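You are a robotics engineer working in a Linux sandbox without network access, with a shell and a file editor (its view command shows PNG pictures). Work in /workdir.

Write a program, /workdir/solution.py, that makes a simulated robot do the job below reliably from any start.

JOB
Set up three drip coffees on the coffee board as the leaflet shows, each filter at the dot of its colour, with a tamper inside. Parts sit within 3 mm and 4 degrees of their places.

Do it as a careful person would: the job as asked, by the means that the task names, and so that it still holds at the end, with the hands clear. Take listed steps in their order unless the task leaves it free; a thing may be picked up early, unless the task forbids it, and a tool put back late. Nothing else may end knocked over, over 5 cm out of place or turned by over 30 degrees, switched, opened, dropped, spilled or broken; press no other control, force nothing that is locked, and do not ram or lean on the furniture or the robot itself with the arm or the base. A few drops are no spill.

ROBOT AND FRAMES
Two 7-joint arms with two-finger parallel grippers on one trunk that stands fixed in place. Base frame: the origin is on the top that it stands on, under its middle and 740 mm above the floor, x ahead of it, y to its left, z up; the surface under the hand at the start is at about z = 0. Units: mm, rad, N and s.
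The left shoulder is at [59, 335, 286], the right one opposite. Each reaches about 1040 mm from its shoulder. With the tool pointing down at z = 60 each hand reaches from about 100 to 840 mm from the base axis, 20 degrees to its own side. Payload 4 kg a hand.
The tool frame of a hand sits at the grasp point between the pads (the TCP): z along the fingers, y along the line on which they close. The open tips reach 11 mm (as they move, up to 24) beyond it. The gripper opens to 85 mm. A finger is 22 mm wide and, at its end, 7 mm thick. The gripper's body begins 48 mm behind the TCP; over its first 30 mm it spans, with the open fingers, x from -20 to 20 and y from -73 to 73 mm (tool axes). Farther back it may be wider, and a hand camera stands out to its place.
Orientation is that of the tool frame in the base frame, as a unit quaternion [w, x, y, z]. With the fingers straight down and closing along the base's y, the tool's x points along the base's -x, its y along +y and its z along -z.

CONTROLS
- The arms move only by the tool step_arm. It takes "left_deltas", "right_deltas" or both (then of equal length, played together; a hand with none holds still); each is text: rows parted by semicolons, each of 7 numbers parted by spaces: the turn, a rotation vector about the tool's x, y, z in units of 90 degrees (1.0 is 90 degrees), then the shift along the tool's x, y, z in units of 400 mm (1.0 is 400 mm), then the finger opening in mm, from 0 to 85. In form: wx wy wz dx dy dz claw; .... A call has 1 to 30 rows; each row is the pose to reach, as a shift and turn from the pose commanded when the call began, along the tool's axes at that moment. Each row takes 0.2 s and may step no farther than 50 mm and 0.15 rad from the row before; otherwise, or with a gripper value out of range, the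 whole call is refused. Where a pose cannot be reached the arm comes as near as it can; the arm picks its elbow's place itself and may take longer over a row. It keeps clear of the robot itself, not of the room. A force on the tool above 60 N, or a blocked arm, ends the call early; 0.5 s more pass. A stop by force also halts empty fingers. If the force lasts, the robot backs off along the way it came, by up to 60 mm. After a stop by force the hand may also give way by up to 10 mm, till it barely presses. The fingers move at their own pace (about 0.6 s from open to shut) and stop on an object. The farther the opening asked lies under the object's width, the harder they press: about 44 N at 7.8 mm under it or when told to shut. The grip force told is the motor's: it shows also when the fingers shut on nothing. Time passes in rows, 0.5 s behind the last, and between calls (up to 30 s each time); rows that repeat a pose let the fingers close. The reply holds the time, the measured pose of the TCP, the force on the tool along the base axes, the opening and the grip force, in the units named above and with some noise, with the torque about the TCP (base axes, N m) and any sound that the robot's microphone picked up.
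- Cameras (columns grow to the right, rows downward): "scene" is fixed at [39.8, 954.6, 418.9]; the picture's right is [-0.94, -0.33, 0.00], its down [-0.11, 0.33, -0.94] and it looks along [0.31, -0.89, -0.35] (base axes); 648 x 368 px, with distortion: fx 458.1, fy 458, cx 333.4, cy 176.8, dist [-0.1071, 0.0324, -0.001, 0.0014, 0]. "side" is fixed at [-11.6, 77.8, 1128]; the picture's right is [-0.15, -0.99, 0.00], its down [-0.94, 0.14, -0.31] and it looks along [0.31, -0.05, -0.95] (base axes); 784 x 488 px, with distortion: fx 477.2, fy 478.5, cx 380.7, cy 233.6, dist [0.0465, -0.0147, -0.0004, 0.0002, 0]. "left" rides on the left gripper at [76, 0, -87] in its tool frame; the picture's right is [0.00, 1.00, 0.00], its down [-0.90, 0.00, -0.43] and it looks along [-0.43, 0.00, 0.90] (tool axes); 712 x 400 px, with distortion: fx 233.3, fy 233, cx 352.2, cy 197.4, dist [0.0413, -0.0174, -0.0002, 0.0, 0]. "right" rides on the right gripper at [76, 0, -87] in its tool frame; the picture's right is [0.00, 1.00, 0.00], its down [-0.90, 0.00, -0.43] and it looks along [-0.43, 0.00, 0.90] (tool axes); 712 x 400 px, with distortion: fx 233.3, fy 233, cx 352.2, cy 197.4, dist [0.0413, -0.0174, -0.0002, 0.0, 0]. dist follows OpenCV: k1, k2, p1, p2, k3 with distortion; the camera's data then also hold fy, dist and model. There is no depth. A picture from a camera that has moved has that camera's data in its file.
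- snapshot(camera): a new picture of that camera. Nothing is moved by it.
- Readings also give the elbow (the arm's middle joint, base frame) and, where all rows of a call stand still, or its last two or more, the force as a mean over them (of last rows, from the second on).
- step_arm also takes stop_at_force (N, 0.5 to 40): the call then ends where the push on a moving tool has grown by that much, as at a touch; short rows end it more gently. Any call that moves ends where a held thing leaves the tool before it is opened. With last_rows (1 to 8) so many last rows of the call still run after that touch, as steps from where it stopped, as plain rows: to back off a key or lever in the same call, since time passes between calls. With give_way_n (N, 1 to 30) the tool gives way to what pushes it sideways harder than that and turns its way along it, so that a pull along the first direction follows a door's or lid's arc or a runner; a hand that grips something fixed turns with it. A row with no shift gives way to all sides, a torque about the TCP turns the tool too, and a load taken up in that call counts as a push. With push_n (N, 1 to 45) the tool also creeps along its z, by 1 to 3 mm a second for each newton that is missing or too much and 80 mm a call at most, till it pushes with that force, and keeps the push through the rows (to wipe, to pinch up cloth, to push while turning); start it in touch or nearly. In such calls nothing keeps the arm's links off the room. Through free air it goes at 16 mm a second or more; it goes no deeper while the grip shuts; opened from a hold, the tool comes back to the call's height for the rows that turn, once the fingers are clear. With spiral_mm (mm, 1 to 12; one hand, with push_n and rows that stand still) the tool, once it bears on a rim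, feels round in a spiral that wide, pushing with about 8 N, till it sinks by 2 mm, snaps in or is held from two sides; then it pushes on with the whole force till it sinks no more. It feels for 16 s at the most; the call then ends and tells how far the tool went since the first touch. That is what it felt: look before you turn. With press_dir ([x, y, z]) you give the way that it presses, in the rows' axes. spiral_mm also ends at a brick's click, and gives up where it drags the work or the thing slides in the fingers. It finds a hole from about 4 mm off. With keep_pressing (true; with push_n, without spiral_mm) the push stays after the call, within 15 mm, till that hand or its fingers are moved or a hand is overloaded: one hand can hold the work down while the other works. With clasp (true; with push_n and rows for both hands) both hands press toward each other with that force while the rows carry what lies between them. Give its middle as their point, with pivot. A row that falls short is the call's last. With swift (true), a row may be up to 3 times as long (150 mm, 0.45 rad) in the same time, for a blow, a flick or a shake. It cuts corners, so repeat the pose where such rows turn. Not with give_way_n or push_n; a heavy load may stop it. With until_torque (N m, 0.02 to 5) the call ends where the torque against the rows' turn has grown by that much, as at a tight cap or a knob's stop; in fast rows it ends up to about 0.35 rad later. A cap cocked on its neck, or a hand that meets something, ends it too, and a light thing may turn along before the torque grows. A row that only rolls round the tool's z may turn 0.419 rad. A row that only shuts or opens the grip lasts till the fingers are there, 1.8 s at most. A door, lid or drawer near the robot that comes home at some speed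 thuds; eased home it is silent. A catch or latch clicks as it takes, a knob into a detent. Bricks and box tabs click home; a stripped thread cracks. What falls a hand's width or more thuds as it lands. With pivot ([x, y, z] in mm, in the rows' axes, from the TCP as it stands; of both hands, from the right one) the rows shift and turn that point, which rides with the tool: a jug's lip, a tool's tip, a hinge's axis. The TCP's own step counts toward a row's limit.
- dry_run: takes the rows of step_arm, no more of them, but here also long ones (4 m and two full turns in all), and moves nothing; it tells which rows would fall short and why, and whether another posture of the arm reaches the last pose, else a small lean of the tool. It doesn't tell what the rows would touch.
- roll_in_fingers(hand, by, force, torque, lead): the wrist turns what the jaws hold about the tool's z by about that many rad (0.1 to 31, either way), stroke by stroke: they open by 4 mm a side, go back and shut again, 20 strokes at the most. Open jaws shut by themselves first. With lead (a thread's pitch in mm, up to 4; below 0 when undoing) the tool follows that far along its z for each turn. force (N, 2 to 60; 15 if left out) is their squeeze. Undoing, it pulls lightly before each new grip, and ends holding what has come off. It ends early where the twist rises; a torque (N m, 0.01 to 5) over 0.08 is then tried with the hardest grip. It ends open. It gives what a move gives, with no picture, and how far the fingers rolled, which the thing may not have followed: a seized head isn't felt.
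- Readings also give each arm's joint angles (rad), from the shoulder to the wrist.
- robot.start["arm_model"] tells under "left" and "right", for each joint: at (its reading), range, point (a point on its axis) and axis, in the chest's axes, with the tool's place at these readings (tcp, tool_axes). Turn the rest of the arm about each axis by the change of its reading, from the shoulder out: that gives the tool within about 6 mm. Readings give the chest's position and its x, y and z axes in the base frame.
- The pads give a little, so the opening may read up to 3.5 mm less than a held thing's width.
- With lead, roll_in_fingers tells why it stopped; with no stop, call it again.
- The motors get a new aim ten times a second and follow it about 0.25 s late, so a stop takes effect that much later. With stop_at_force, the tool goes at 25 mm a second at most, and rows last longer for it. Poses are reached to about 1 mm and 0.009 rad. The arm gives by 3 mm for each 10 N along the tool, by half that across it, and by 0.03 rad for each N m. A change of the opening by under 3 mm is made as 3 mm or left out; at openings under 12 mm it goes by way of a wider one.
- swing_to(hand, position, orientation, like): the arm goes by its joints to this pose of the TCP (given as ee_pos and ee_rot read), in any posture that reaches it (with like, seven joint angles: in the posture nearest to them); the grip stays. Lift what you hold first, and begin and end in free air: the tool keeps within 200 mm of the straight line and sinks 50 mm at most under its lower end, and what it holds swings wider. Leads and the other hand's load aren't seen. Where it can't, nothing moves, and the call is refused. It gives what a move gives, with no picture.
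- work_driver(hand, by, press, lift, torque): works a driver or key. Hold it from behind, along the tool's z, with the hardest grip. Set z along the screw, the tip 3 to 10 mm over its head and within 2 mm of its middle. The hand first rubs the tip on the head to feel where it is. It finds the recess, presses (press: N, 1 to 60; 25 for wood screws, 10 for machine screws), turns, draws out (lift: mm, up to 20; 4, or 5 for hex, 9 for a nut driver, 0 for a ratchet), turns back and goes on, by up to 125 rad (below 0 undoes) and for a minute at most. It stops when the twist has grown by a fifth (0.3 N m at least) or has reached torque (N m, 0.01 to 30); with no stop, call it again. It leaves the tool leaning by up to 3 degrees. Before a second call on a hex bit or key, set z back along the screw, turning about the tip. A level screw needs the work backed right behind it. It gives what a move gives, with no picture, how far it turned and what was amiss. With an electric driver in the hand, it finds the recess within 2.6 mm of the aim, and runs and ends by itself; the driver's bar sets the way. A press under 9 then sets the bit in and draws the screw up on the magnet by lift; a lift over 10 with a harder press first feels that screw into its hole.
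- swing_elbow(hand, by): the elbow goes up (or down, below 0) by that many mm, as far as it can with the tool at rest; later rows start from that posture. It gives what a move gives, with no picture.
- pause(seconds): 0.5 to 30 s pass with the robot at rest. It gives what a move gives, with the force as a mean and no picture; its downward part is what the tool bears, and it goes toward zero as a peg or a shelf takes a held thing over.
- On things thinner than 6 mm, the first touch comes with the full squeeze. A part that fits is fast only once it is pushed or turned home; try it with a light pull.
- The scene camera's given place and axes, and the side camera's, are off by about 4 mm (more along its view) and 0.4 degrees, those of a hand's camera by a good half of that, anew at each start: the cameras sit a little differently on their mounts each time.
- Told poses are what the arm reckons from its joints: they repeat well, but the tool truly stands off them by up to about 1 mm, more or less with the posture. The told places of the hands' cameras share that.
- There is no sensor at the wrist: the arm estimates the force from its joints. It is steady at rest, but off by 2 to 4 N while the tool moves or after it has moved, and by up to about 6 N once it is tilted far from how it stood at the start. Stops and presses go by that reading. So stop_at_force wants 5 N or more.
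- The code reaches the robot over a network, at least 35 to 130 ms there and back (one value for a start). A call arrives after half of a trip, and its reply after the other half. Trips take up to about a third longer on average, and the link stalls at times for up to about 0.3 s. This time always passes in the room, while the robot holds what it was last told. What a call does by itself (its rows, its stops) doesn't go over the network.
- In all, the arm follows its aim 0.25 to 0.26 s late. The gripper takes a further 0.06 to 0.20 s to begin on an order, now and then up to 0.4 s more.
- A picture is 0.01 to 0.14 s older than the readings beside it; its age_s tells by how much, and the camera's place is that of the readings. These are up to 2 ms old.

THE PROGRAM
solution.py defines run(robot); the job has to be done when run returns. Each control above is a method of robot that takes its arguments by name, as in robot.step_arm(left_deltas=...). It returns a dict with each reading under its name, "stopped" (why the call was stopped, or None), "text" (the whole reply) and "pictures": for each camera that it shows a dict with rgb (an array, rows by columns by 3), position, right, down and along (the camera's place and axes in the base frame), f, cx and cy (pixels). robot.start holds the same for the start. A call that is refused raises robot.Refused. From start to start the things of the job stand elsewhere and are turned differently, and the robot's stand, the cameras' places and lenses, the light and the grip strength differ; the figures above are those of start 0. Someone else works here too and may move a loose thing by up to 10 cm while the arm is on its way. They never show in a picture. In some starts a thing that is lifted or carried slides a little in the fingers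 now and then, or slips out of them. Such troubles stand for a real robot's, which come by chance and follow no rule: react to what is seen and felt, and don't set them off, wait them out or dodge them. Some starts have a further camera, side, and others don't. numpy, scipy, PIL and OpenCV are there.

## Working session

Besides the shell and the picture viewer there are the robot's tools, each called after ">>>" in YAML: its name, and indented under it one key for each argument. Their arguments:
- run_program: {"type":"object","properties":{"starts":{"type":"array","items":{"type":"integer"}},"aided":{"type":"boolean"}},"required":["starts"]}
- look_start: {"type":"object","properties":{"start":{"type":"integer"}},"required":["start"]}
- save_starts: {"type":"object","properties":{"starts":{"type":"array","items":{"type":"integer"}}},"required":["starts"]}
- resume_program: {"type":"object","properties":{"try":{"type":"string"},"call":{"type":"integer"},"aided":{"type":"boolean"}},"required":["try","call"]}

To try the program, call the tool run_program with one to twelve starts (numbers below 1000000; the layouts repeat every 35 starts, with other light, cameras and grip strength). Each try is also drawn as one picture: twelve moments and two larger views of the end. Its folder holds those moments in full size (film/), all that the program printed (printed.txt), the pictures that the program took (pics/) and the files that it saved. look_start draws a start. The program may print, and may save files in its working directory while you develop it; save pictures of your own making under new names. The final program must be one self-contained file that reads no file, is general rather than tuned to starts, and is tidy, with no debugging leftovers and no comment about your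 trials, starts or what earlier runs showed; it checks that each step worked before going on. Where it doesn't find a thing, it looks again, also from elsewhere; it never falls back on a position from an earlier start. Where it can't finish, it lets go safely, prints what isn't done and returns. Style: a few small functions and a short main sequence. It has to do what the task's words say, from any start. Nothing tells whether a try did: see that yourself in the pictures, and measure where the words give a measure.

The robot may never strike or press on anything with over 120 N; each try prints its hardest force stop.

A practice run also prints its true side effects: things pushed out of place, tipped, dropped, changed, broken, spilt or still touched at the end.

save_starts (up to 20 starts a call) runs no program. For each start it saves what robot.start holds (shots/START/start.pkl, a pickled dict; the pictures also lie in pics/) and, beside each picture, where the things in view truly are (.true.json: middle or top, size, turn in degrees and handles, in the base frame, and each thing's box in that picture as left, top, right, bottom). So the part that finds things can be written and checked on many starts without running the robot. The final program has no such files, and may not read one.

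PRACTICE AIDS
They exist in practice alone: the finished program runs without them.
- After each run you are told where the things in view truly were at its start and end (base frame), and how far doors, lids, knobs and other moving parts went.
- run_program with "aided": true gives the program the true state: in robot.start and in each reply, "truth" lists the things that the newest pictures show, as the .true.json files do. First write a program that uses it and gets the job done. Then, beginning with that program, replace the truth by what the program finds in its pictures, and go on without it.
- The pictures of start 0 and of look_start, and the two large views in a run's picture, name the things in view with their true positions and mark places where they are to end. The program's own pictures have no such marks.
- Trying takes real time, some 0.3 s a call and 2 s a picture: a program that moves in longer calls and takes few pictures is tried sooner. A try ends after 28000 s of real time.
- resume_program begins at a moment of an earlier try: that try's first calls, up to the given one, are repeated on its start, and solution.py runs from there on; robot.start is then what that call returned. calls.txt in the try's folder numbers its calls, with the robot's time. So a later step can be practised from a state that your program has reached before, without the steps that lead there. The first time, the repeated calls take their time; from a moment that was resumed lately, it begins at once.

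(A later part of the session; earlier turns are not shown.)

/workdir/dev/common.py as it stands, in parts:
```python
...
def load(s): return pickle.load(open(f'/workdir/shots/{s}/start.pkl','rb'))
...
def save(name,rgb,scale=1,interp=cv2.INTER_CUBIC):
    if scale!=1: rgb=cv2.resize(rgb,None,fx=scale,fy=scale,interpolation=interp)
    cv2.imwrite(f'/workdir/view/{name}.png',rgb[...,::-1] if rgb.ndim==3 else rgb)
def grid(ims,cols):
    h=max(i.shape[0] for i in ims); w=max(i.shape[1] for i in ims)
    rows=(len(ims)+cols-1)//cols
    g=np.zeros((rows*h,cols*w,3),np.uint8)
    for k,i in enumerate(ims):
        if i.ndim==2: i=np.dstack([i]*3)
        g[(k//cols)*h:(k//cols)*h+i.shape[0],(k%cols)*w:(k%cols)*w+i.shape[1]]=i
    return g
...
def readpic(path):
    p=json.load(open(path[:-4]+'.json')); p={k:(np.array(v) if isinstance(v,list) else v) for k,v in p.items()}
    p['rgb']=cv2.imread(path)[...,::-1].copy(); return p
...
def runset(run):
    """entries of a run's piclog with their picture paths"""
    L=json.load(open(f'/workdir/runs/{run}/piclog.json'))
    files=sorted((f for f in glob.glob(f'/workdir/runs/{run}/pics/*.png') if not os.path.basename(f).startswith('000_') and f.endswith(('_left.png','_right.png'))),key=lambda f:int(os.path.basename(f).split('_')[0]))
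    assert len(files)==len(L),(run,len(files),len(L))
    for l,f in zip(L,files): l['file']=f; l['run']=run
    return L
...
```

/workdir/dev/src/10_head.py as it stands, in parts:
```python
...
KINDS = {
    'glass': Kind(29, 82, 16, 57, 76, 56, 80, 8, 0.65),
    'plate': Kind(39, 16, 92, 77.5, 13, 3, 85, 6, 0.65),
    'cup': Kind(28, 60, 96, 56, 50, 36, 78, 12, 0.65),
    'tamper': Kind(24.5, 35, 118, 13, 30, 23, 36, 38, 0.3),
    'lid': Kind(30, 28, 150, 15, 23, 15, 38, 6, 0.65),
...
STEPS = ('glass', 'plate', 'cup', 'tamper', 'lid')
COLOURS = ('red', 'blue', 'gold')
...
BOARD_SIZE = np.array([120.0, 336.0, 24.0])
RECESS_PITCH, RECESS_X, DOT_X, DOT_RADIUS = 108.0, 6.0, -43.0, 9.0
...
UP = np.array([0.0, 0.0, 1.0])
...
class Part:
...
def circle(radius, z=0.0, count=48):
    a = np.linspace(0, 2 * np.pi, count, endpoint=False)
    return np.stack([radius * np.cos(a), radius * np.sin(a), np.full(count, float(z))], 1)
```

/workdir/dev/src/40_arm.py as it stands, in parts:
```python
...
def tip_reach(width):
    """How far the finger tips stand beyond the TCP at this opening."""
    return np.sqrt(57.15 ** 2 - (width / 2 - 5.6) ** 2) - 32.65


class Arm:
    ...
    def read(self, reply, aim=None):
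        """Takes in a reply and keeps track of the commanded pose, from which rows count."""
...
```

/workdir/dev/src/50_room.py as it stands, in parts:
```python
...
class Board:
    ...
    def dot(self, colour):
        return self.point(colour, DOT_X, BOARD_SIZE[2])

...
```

View /workdir/view/a.png

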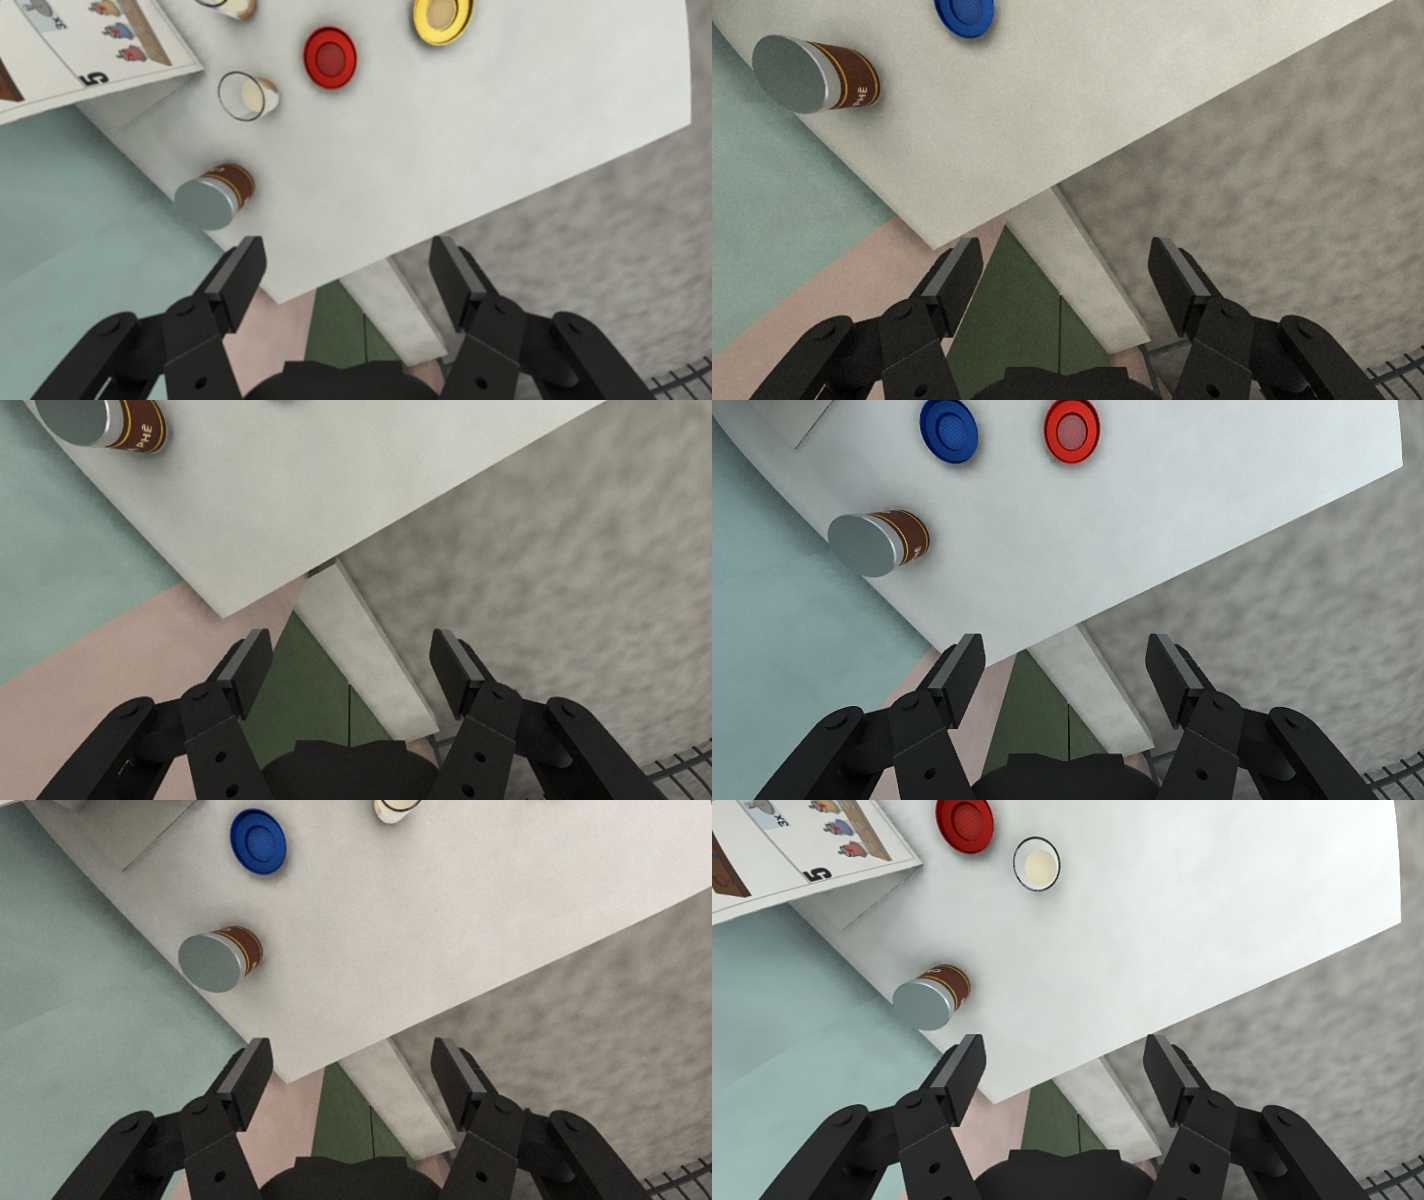

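View /workdir/view/b.png

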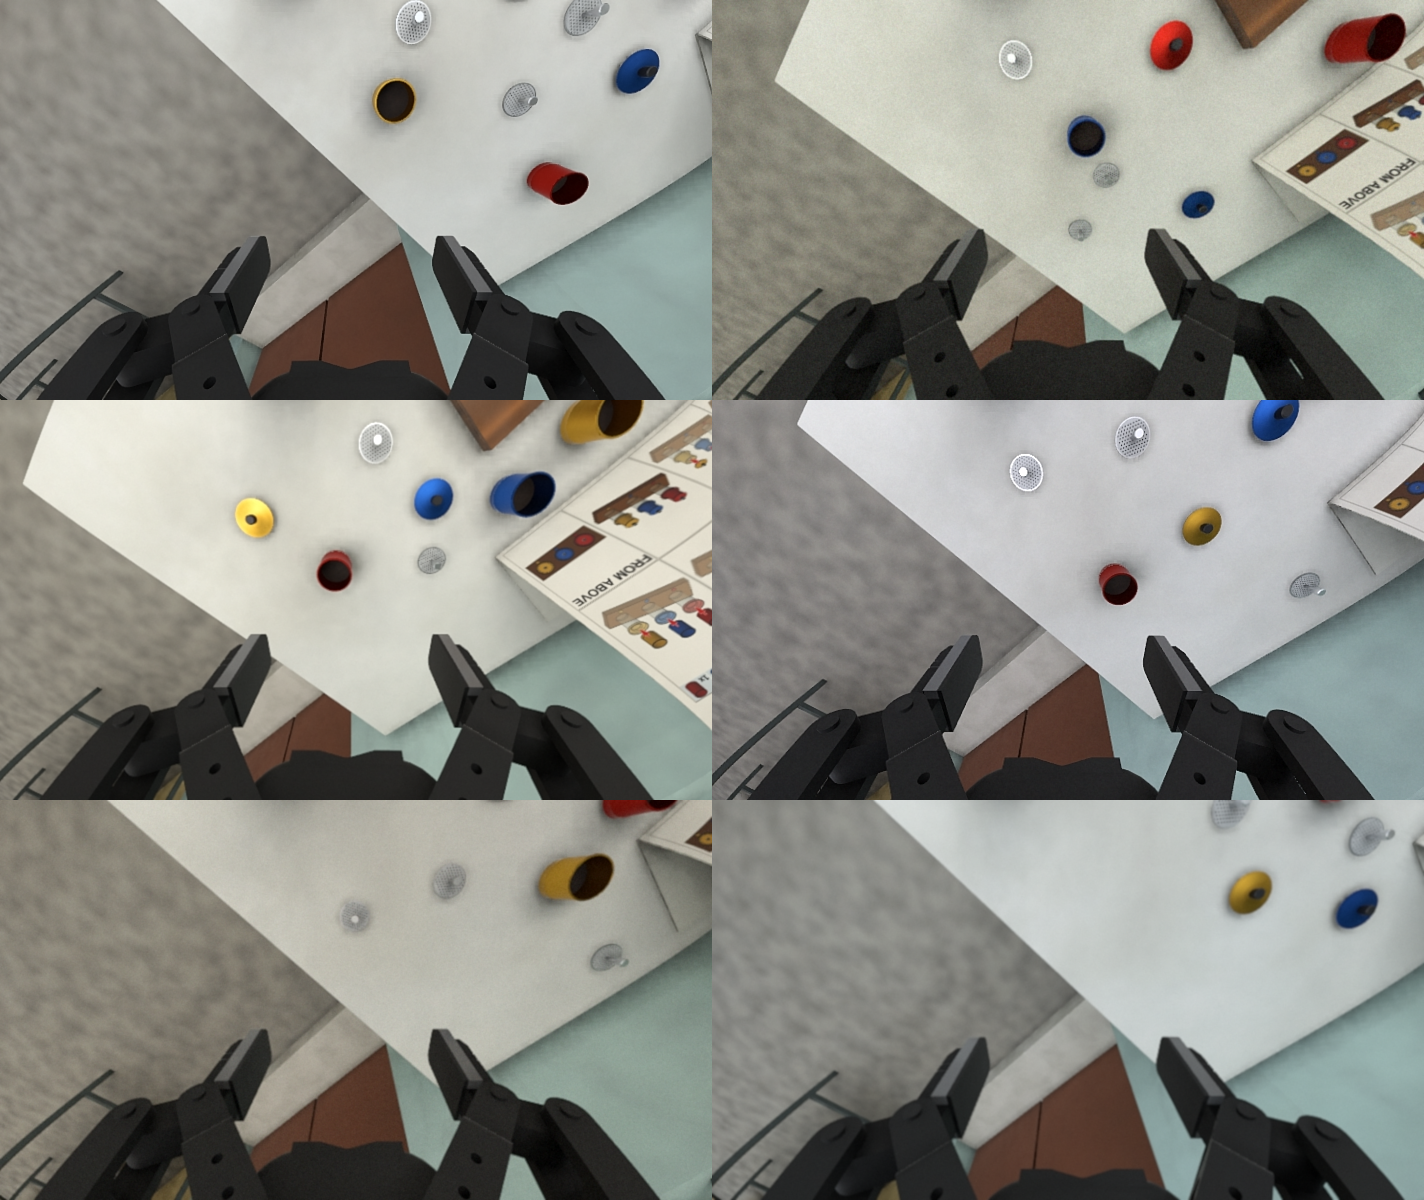

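```bash
cd /workdir/dev; python3 -c "
from common import *
L=runset('008_start2')
for tags,name in ((('far','near'),'a'),(('view','hover'),'b')):
  ims=[]
  for kind in ['glass','plate','cup','tamper','lid']:
    for tag in tags:
        l=[l for l in L if l['tag']==tag and l['info']['kind']==kind][-2]
        ims.append(readpic(l['file'])['rgb'][:340])
  save(name,grid(ims,2))
"
```

```text
(no output)
```

View /workdir/view/a.png

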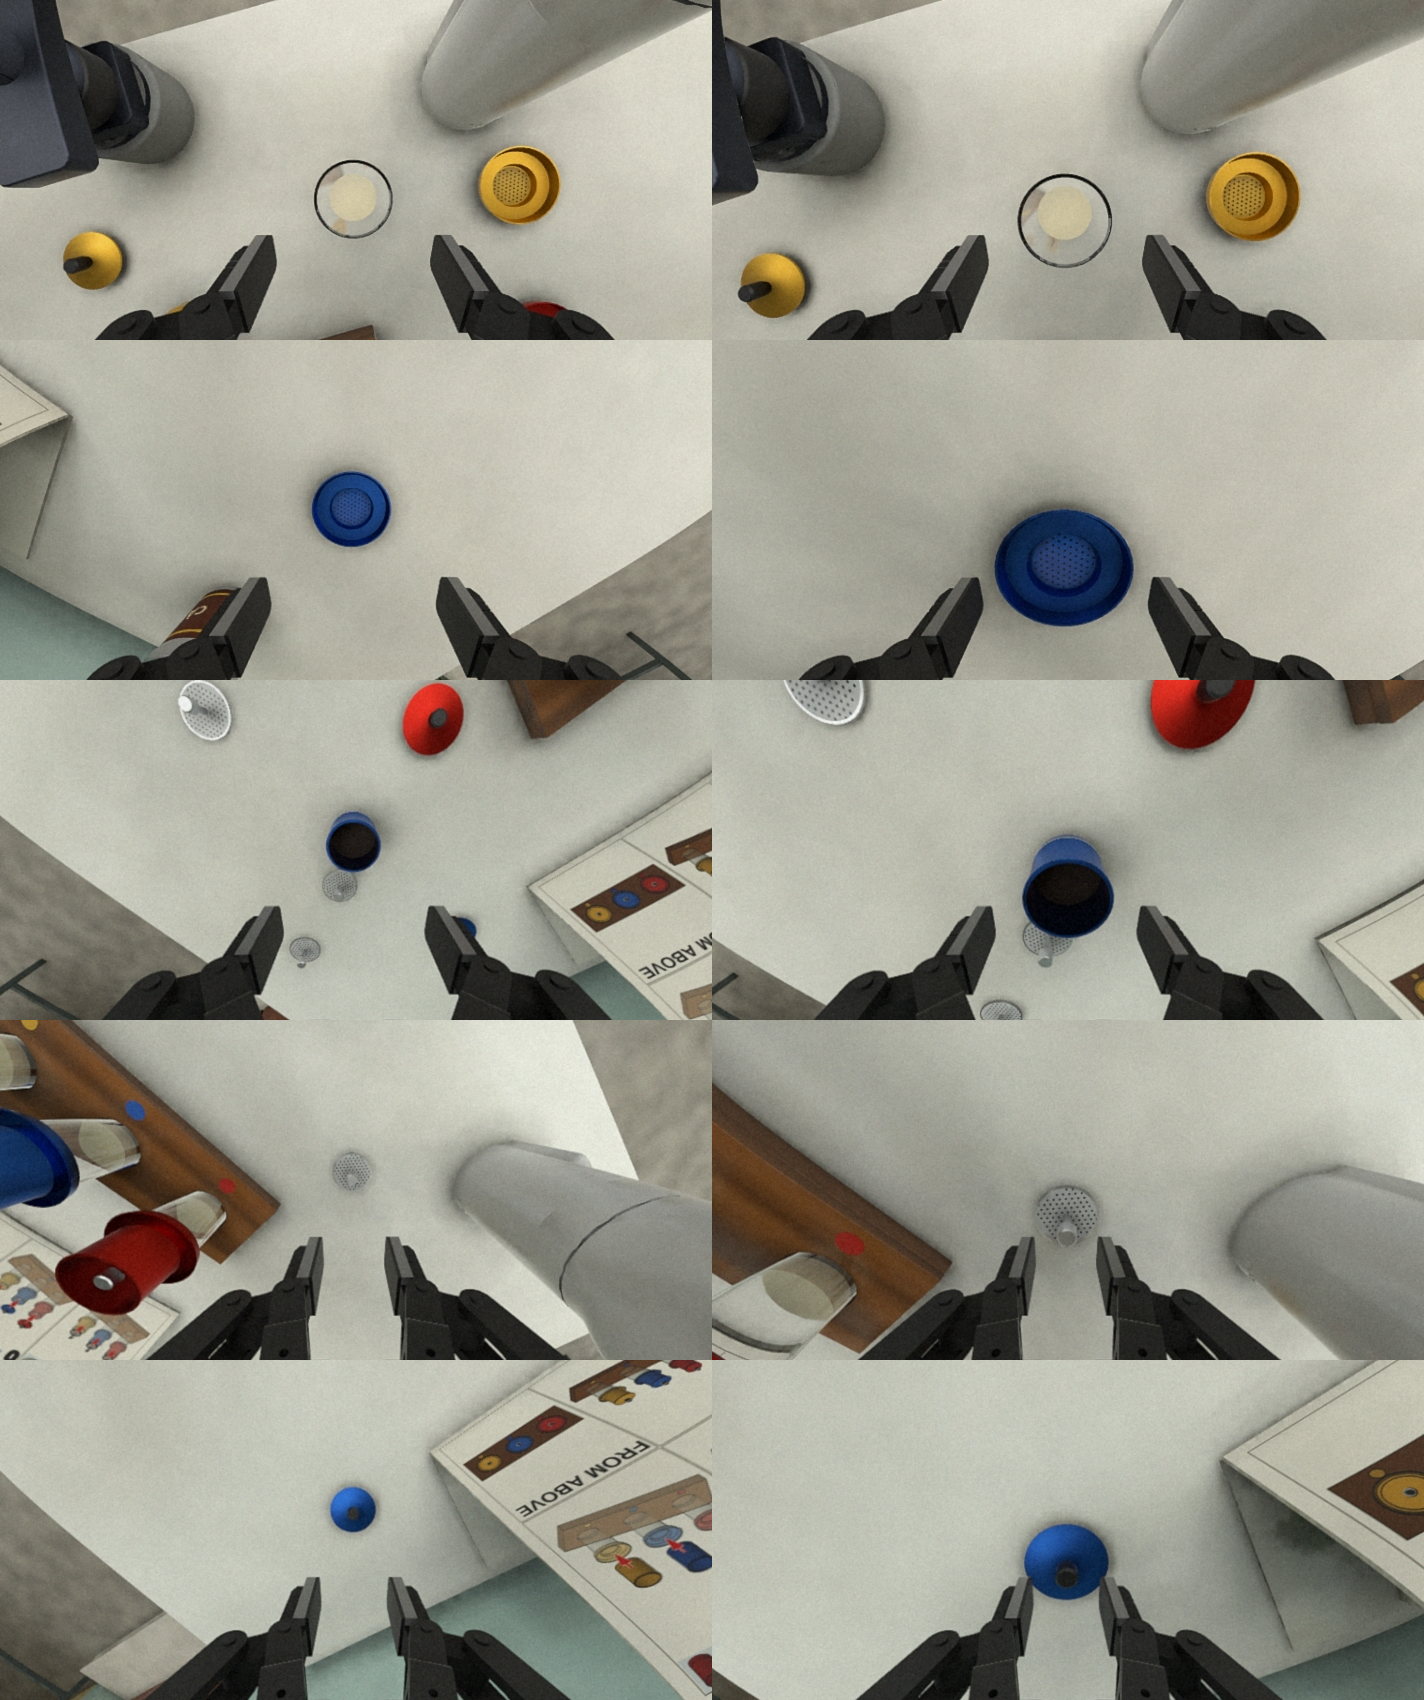

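View /workdir/view/b.png

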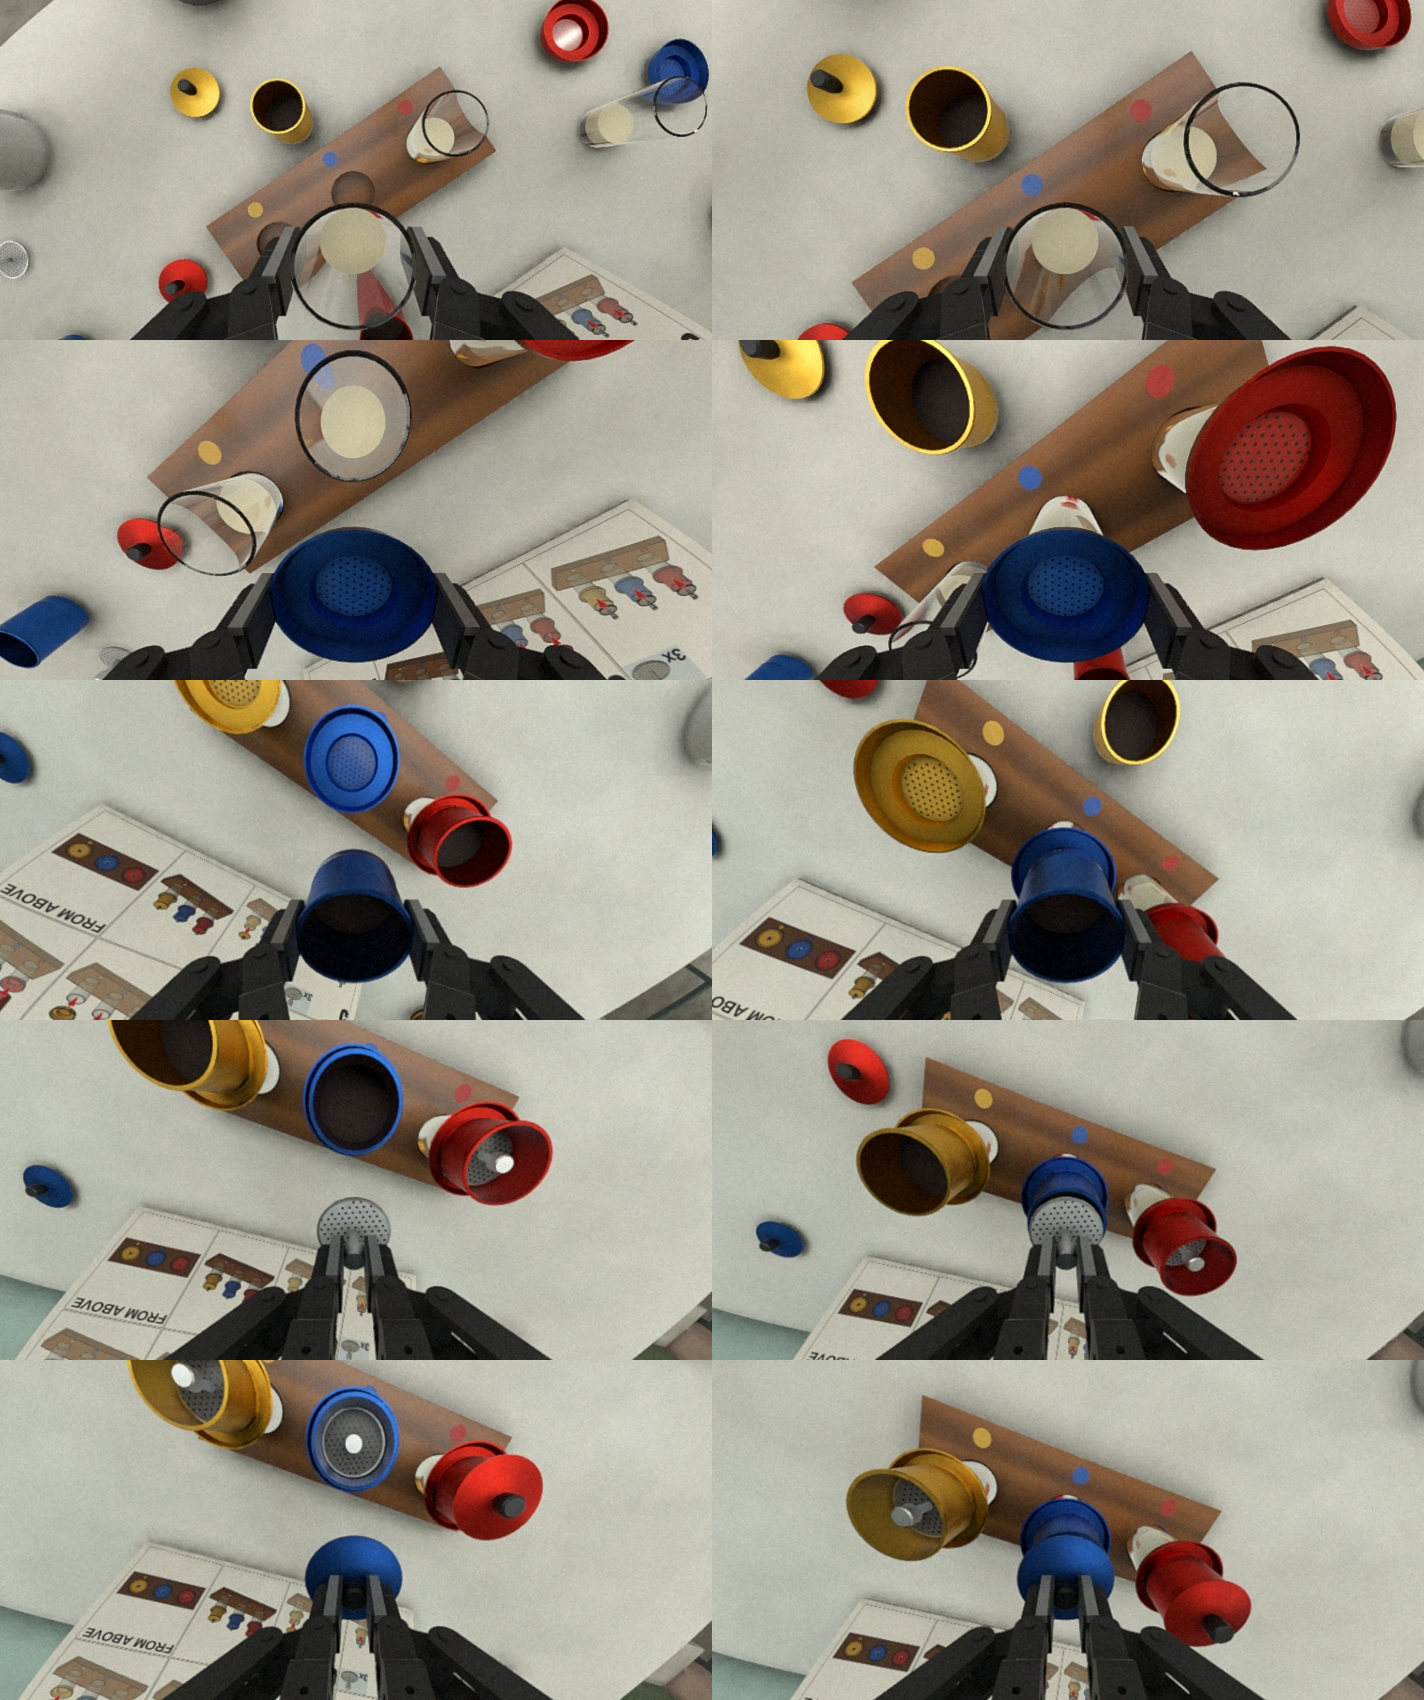

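```bash
cd /workdir/dev; cat > src/20_shot.py <<'EOF'
# ---------------------------------------------------------------- pictures

HUES = {'red': (0, 13), 'gold': (45, 13), 'blue': (220, 28), 'wood': (24, 14)}


def ramp(value, low, high):
    return np.clip((value - low) / (high - low), 0, 1)


def finger_solids(width):
    """The corners of the gripper's pads, links and palm, in the tool frame."""
    tip, pad = tip_reach(width), width / 2
    pads = [(x, pad + y, tip + z) for x in (-12, 12) for y in (-1, 9) for z in (1, -40)]
    links = [(x, y, z) for x in (-21, 21) for y, z in ((pad + 5, tip - 32), (pad + 27, tip - 32), (5, -62), (76, -62))]
    palm = [(x, y, -50) for x in (-21, 21) for y in (-30, 30)] + [(30, -40, -80), (30, 40, -80)]
    return [np.multiply(solid, [1, side, 1]) for solid in (pads, links) for side in (1, -1)] + [np.array(palm)]


class Shot:
    """A hand camera's picture: undistorted, with the table as white and the gripper blanked out."""

    def __init__(self, picture, at, axes, width, mount):
        self.told = np.array(picture['position']), np.array([picture[k] for k in ('right', 'down', 'along')]).T
        self.lens = np.array([[picture['f'], 0, picture['cx']], [0, picture['fy'], picture['cy']], [0, 0, 1]])
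        self.remount(mount)
        size = picture['rgb'].shape[1::-1]
        maps = cv2.initUndistortRectifyMap(self.lens, np.array(picture['dist']), None, self.lens, size, cv2.CV_32FC1)
        self.rgb = cv2.remap(np.float32(picture['rgb']), *maps, cv2.INTER_LINEAR, borderValue=(np.nan,) * 3)
        for solid in finger_solids(width):
            cv2.fillConvexPoly(self.rgb, cv2.convexHull(np.int32(self.project(at + solid @ axes.T))), (np.nan,) * 3)
        table = self.sample(self.rgb, self.project(table_grid(15))[None])[0]
        table = table[np.isfinite(table[:, 0])]
        self.rgb /= np.median(table[table.min(1) >= np.percentile(table.min(1), 60)], 0)
        self.rgb = cv2.GaussianBlur(self.rgb, (3, 3), 0.6)

    def remount(self, mount):
        """Corrects the told place of the camera by a shift and a turn along its own axes."""
        at, axes = self.told
        self.at = at + axes @ mount[:3]
        self.matrix = self.lens @ (axes @ Rotation.from_rotvec(mount[3:]).as_matrix()).T

    def project(self, points):
        rays = (points - self.at) @ self.matrix.T
        return rays[..., :2] / np.maximum(rays[..., 2:], 1)

    def ray(self, pixels):
        rays = np.c_[pixels, np.ones(len(pixels))] @ np.linalg.inv(self.matrix).T
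        return rays / np.linalg.norm(rays, axis=1, keepdims=True)

    @staticmethod
    def sample(image, pixels):
        return cv2.remap(image, np.float32(pixels), None, cv2.INTER_LINEAR, borderValue=(np.nan,) * 3)


def table_grid(step, z=0.0):
    x, y = np.mgrid[0:760:step, -760:760:step]
    return np.stack([x.ravel(), y.ravel(), np.full(x.size, z)], 1)
EOF
cat > lib.py <<'EOF'
import glob, os, sys
from common import *
_src=''.join(open(f'/workdir/dev/src/{n}').read() for n in ['10_head.py','20_shot.py','30_see.py','40_arm.py','50_room.py'] if os.path.exists(f'/workdir/dev/src/{n}'))
import linecache; linecache.cache['SRC']=(len(_src),None,_src.splitlines(True),'SRC')
def note(*a): pass
exec(compile(_src,'SRC','exec'))
NAMES = {'small coffee glass': 'glass', 'drip plate': 'plate', 'filter cup': 'cup', 'coffee tamper': 'tamper', 'filter lid': 'lid'}
def true_parts(truth):
    out = []
    for t in truth:
        for n, k in NAMES.items():
            if t['name'].endswith(n):
                c = t['name'].split()[0]
                p = Part(k, c if c in COLOURS else None, np.array(t['centre']) - UP * KINDS[k].height / 2); p.tilt = t['tilt']
                if abs(p.foot[2]) < 1: p.foot[2] = 0
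                out.append(p)
        if t['name'].startswith('coffee tin'):
            p=Part('tin', None, np.array(t['centre']) * [1, 1, 0]); p.tilt=0; out.append(p)
    return out
def true_board(L):
    b=[t for l in L for t in l['truth'] if t['name']=='coffee board'][0]
    return Board(np.array(b['centre'][:2]), np.radians(b['yaw'] + 90), COLOURS)
def shot_of(l,mount=None):
    return Shot(readpic(l['file']),np.array(l['at']),np.array(l['axes']),l['width'],np.zeros(6) if mount is None else mount)
def show(shot):
    return np.uint8(np.clip(np.nan_to_num(shot.rgb*200,nan=0)+np.isnan(shot.rgb)*[120,0,120],0,255))
EOF
python3 -c "
from lib import *
ims=[]
for r,i in (('008_start2',0),('008_start6',30)):
  L=runset(r)
  for l in [L[16],[l for l in L if l['tag']=='view' and l['info']['kind']=='cup'][1],[l for l in L if l['tag']=='view' and l['info']['kind']=='lid'][1]]:
    s=shot_of(l); raw=readpic(l['file'])['rgb']; im=show(s); m=np.isnan(s.rgb[...,0]); im[m]=np.clip(raw[m]*1.0+[60,0,60],0,255); ims.append(im)
save('a',grid(ims,2))
"
```

```text
(no output)
```

View /workdir/view/a.png

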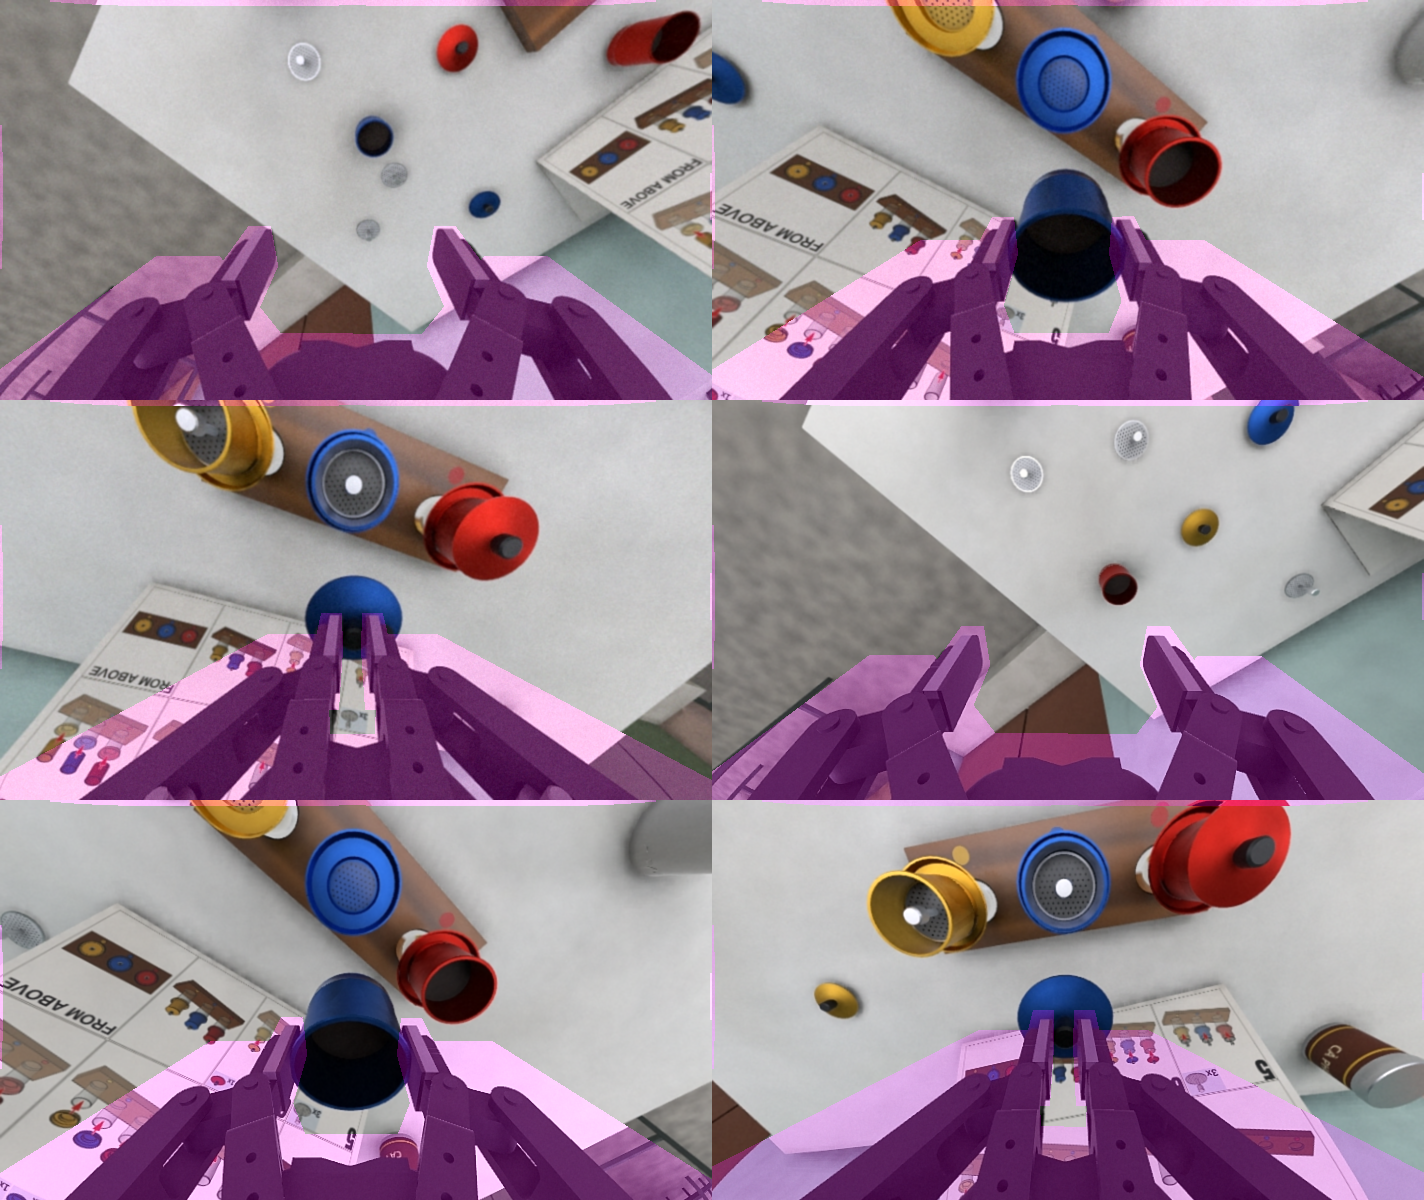

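```bash
cd /workdir/dev; python3 - <<'EOF'
s=open('src/20_shot.py').read()
s=s.replace("for x in (-21, 21) for y, z in ((pad + 5, tip - 32), (pad + 27, tip - 32), (5, -62), (76, -62))]","for x in (-20, 20) for y, z in ((pad + 5, tip - 40), (pad + 22, tip - 40), (5, -66), (76, -66))]")
s=s.replace("for y in (-1, 9) for z in (1, -40)]","for y in (-1, 10) for z in (1, -42)]")
s=s.replace("""        self.rgb = cv2.GaussianBlur(self.rgb, (3, 3), 0.6)
""","""        self.rgb = cv2.GaussianBlur(self.rgb, (3, 3), 0.6)
        self.tints = tints(self.rgb)
""")
s=s.replace('''def finger_solids''','''def tints(rgb):
    """How red, blue, gold and wooden each pixel is, from 0 to 1."""
    hue, saturation, value = cv2.split(cv2.cvtColor(np.nan_to_num(rgb), cv2.COLOR_RGB2HSV))
    vivid = ramp(saturation, 0.2, 0.4) * ramp(saturation * value, 0.03, 0.08) + 0 * rgb[..., 0]
    return np.dstack([vivid * ramp(abs((hue - middle + 180) % 360 - 180), span + 2, span - 4)
                      for middle, span in HUES.values()])


def finger_solids''')
s=s.replace("HUES = {'red': (0, 13), 'gold': (45, 13), 'blue': (220, 28), 'wood': (24, 14)}","HUES = {'red': (356, 15), 'blue': (220, 28), 'gold': (47, 14), 'wood': (24, 12)}")
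open('src/20_shot.py','w').write(s)
EOF
python3 -c "
from lib import *
ims=[]
for r in ('008_start2','008_start6','008_start14','008_start4'):
  L=runset(r)
  for l in [[l for l in L if l['tag']=='calib'][5]]:
    s=shot_of(l); t=np.nan_to_num(s.tints); im=np.uint8(np.clip(t@np.array([[255,0,0],[0,80,255],[255,255,0],[0,160,0]]),0,255)); ims+= [show(s)[:300],im[:300]]
save('a',grid(ims,2))
"
```

```text
(no output)
```

View /workdir/view/a.png

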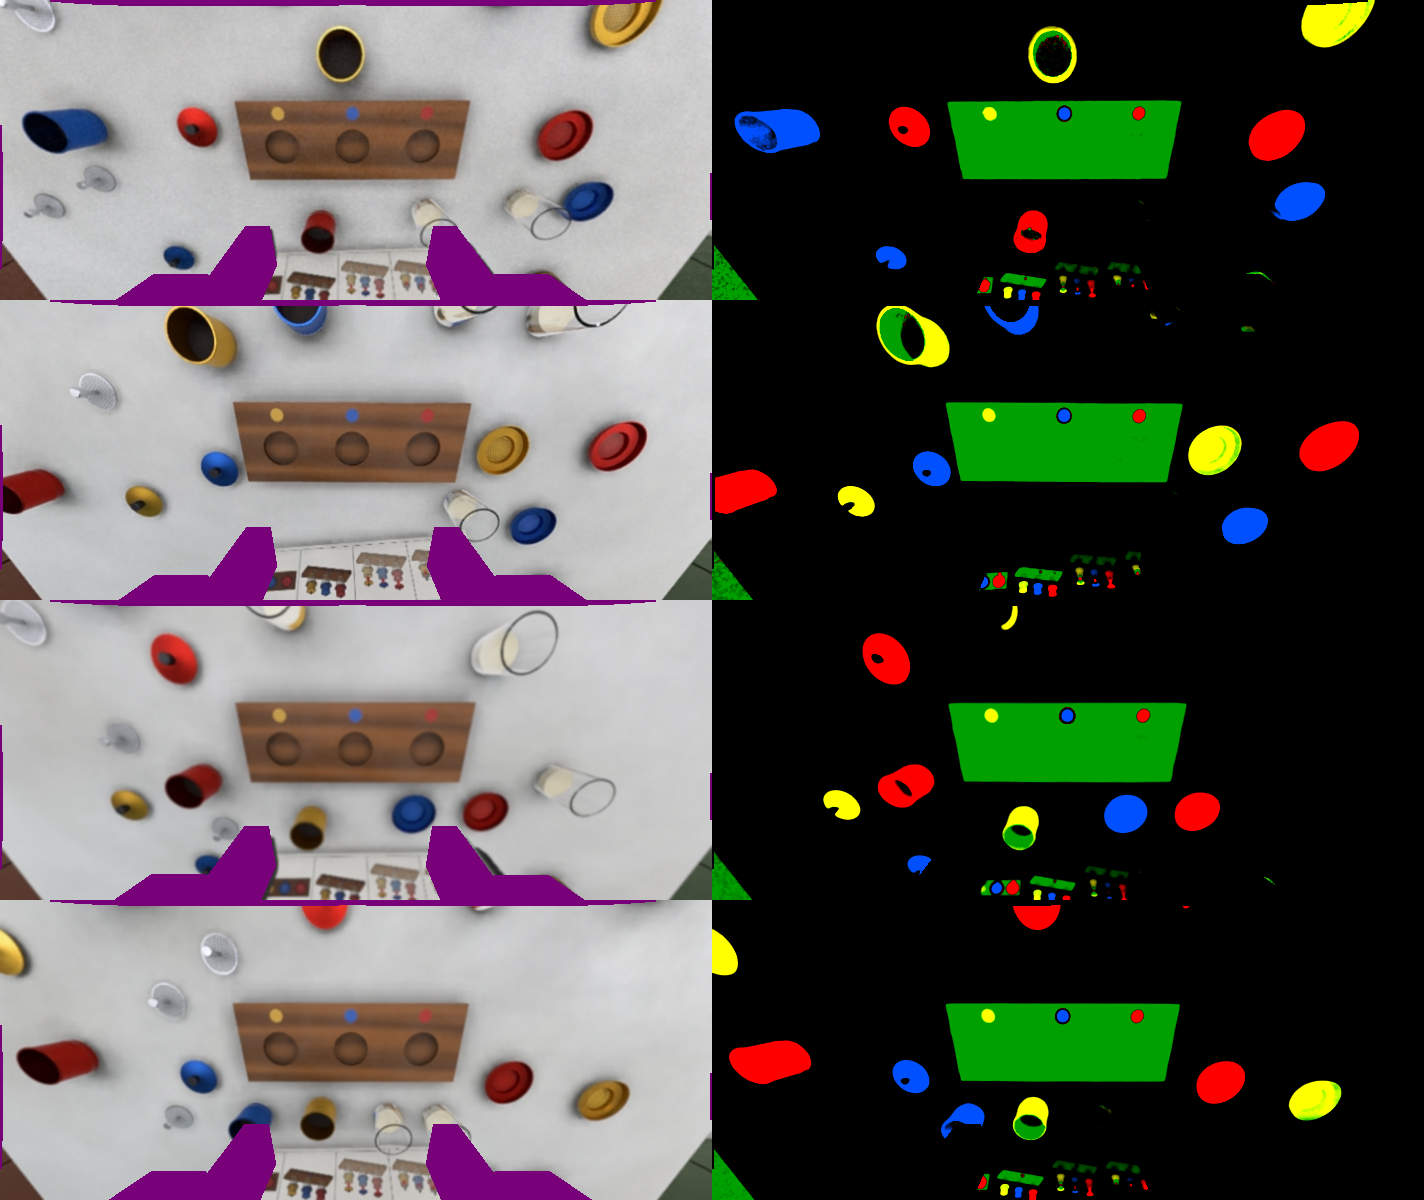

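```bash
cd /workdir/dev; cat > src/30_see.py <<'EOF'
# ---------------------------------------------------------------- finding things

class Rings:
    """Reads a picture along circles round the axes of many trial parts at once."""

    def __init__(self, shot, feet, frames=np.eye(3), count=48):
        self.shot, self.unit = shot, np.float32(circle(1, 0, count))
        self.eye = np.float32(((shot.at - feet)[:, None] @ frames))
        self.matrix = np.float32(np.swapaxes(shot.matrix @ frames, -1, -2))
        self.pixel = np.linalg.norm(self.eye, axis=2, keepdims=True) / np.float32(shot.lens[0, 0])

    def read(self, image, radius, z):
        rays = (self.unit * radius + np.float32(UP) * z - self.eye) @ self.matrix
        return self.shot.sample(image, rays[..., :2] / np.maximum(rays[..., 2:], 1))

    def edge(self, radius, z, blur=1.0):
        step = self.read(self.shot.rgb, radius + blur * self.pixel, z) - self.read(self.shot.rgb, radius - blur * self.pixel, z)
        return np.sqrt(np.einsum('...i,...i', step, step))


def best_fit(score, spread):
    """The offset that scores best, found by ever narrower random trials."""
    random = np.random.default_rng(0)
    trials = random.uniform(-1, 1, (3000, len(spread))) * spread
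    for _ in range(6):
        best = trials[np.argsort(score(trials))[-30:]]
        trials = best.mean(0) + random.normal(size=(400, 30)) @ (best - best.mean(0)) / 4
    return best.mean(0)


def find_dots(shot):
    """The board's dots that this picture shows whole, by colour."""
    dots = {}
    for index, colour in enumerate(COLOURS):
        _, _, stats, middles = cv2.connectedComponentsWithStats(np.uint8(shot.tints[..., index] > 0.5))
        rays = shot.ray(middles[stats[:, cv2.CC_STAT_AREA] > 12])
        spots = shot.at + rays * (BOARD_SIZE[2] - shot.at[2]) / np.minimum(rays[:, 2:], -0.1)
        rings = Rings(shot, spots)
        match = np.nan_to_num(rings.read(shot.tints, DOT_RADIUS - 3, 0)[..., index].mean(1)
                              * rings.read(shot.tints, DOT_RADIUS + 4, 0)[..., 3].mean(1))
        if match.max() > 0.8:
            spot = spots[match.argmax()]
            dots[colour] = spot + best_fit(
                lambda shifts: np.nansum(np.sqrt(Rings(shot, spot + shifts).edge(DOT_RADIUS, 0)), 1), [2, 2, 0])
    return dots


def fit_board(board, shots, mount=None):
    """The board's place from its dots; given a mount, that of the camera is fitted along with it."""
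    seen = [(shot, colour, shot.project(dot)) for shot in shots for colour, dot in find_dots(shot).items()]

    def misses(x):
        trial = replace(board, middle=x[:2], yaw=x[2])
        for shot in shots:
            shot.remount(x[3:])
        return np.concatenate([shot.project(trial.dot(colour)) - pixel for shot, colour, pixel in seen]
                              + [0.2 * x[3:] / MOUNT_PLAY])
    fit = least_squares(misses, [*board.middle, board.yaw, *mount], x_scale=[1, 1, 0.01, *MOUNT_PLAY], loss='soft_l1', f_scale=0.4)
    return replace(board, middle=fit.x[:2], yaw=fit.x[2]), fit.x[3:], misses(fit.x)[:-6]
MOUNT_PLAY = np.array([2, 2, 3, 0.005, 0.005, 0.005])
EOF
cat > t_cal.py <<'EOF'
from lib import *
import time
np.set_printoptions(suppress=True,precision=2,linewidth=200)
M={}
for r in RUNS:
    L=runset(r); tb=true_board(L)
    for hand in ('left','right'):
        t=time.time()
        shots=[shot_of(l) for l in L if l['hand']==hand and l['tag']=='calib']
        b,m,res=fit_board(tb,shots,np.zeros(6))
        print(r,hand,'board err',b.middle-tb.middle,np.degrees(b.yaw-tb.yaw).round(2),'mount',m[:3],np.degrees(m[3:]),'n',len(res)//2,'rms',res.std().round(2),'max',abs(res).max().round(2),round(time.time()-t,1))
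        M[r,hand]=m
pickle.dump(M,open('mounts.pkl','wb'))
EOF
python3 t_cal.py
```

```text
007_start1 left board err [-0.02 -0.74] 0.09 mount [ 2.27 -1.02  1.21] [-0.2   0.08  0.13] n 10 rms 0.11 max 0.31 0.3
007_start1 right board err [-0.04  0.44] 0.11 mount [ 0.71 -0.83  0.39] [-0.02  0.03  0.13] n 11 rms 0.08 max 0.17 0.3
008_start2 left board err [ 0.6  -0.38] 0.14 mount [-0.52 -1.18  3.08] [ 0.11 -0.02  0.  ] n 9 rms 0.06 max 0.12 0.3
008_start2 right board err [-0.36  0.88] 0.19 mount [-0.85  2.26 -3.41] [ 0.05  0.23 -0.15] n 10 rms 0.07 max 0.16 0.3
008_start4 left board err [-0.52 -0.32] 0.0 mount [-0.16  1.37 -2.97] [-0.23  0.29 -0.08] n 11 rms 0.09 max 0.25 0.3
008_start4 right board err [0.28 0.75] 0.05 mount [ 1.65 -0.81 -3.09] [-0.02 -0.04 -0.06] n 9 rms 0.04 max 0.09 0.3
008_start6 left board err [0.41 0.68] 0.18 mount [ 0.15 -0.72 -0.5 ] [-0.26 -0.2  -0.09] n 8 rms 0.04 max 0.08 0.3
008_start6 right board err [-0.95  0.41] 0.02 mount [ 0.33 -0.44 -0.28] [ 0.13  0.23 -0.12] n 10 rms 0.07 max 0.15 0.3
008_start13 left board err [-0.68  0.2 ] -0.01 mount [ 1.64 -2.74 -2.72] [-0.11 -0.25  0.1 ] n 10 rms 0.11 max 0.38 0.3
008_start13 right board err [1.23 0.78] -0.39 mount [ 1.85  1.4  -3.19] [-0.34 -0.05  0.24] n 10 rms 0.11 max 0.31 0.3
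008_start14 left board err [-0.69 -0.09] 0.44 mount [-1.19 -0.69 -3.4 ] [-0.05  0.17  0.2 ] n 8 rms 0.08 max 0.17 0.3
008_start14 right board err [-0.83  0.16] 0.13 mount [-4.04  0.37  2.64] [ 0.23 -0.01  0.09] n 9 rms 0.06 max 0.13 0.3
```

```bash
cd /workdir/dev; cat > t_prof.py <<'EOF'
from lib import *
M=pickle.load(open('mounts.pkl','rb'))
acc={}
for r in RUNS[:4]:
    for l in runset(r):
        if l['tag'] not in ('near','view','check','hover'): continue
        s=shot_of(l,M[r,l['hand']])
        for p in true_parts(l['truth']):
            k=KINDS[p.kind]
            if p.kind!=l['info']['kind'] and l['tag']!='view': continue
            d=np.linalg.norm(p.foot+UP*k.height-s.at)
            if d>200 or p.tilt>0: continue
            uv=s.project(p.foot+UP*k.height)
            if not(200<uv[0]<500 and 60<uv[1]<300): continue
            if p.foot[2]>10 and l['tag']=='view' and p.kind!=l['info']['kind'] and STEPS.index(p.kind)+1!=STEPS.index(l['info']['kind']): continue
            R=Rings(s,p.foot[None])
            rs=np.arange(0,45,.5); zs=np.arange(-4,k.height+8,1.)
            rr,zz=np.meshgrid(rs,zs)
            E=R.edge(np.float32(rr.reshape(-1,1,1)),np.float32(zz.reshape(-1,1,1)),0.8)
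            E=np.sqrt(E); a=acc.setdefault(p.kind,[0,0,0])
            a[0]=a[0]+np.nansum(E,1).reshape(rr.shape); a[1]=a[1]+np.isfinite(E).sum(1).reshape(rr.shape); a[2]+=1
ims=[]
from scipy.ndimage import maximum_filter
for k,(s,n,c) in acc.items():
    m=s/np.maximum(n,1); pk=np.argwhere((maximum_filter(m,3)==m)&(n>0.3*n.max()))
    pk=sorted(pk,key=lambda p:-m[tuple(p)])[:8]
    print(k,c,[(p[1]*.5,p[0]-4,round(float(m[tuple(p)]),2)) for p in map(lambda p:tuple(map(int,p)),pk)])
    im=cv2.applyColorMap(np.uint8(255*m/m.max()),cv2.COLORMAP_TURBO)[::-1,:,::-1]
    im=cv2.resize(im,None,fx=3,fy=6,interpolation=cv2.INTER_NEAREST); cv2.putText(im,k,(2,12),0,.5,(255,255,255)); ims.append(im)
save('a',grid(ims,5))
EOF
python3 t_prof.py
```

```text
glass 65 [(26.5, 81, 0.67), (29.0, 81, 0.64), (25.0, 6, 0.38), (23.0, 25, 0.38), (25.0, 20, 0.36), (19.5, 54, 0.3), (18.5, 61, 0.3), (34.0, 54, 0.29)]
plate 43 [(38.5, 16, 0.56), (35.5, 6, 0.33), (19.5, 3, 0.3), (22.0, 8, 0.29), (40.0, 2, 0.25), (0.0, 2, 0.25), (0.0, 21, 0.23), (14.0, 11, 0.22)]
cup 69 [(26.0, 61, 0.62), (38.5, 12, 0.31), (35.5, 1, 0.31), (36.5, -4, 0.3), (34.0, 38, 0.3), (31.0, 26, 0.29), (28.5, 44, 0.29), (29.0, 41, 0.29)]
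tamper 61 [(5.5, 35, 0.54), (6.0, 19, 0.39), (26.0, 39, 0.38), (25.0, 1, 0.37), (24.5, 3, 0.37), (6.5, 10, 0.37), (28.0, 37, 0.36), (7.0, 2, 0.35)]
lid 41 [(30.0, 7, 0.55), (7.5, 26, 0.33), (13.5, 35, 0.26), (16.0, 30, 0.25), (6.5, 12, 0.24), (17.5, 28, 0.24), (7.5, 15, 0.24), (8.5, 32, 0.24)]
```

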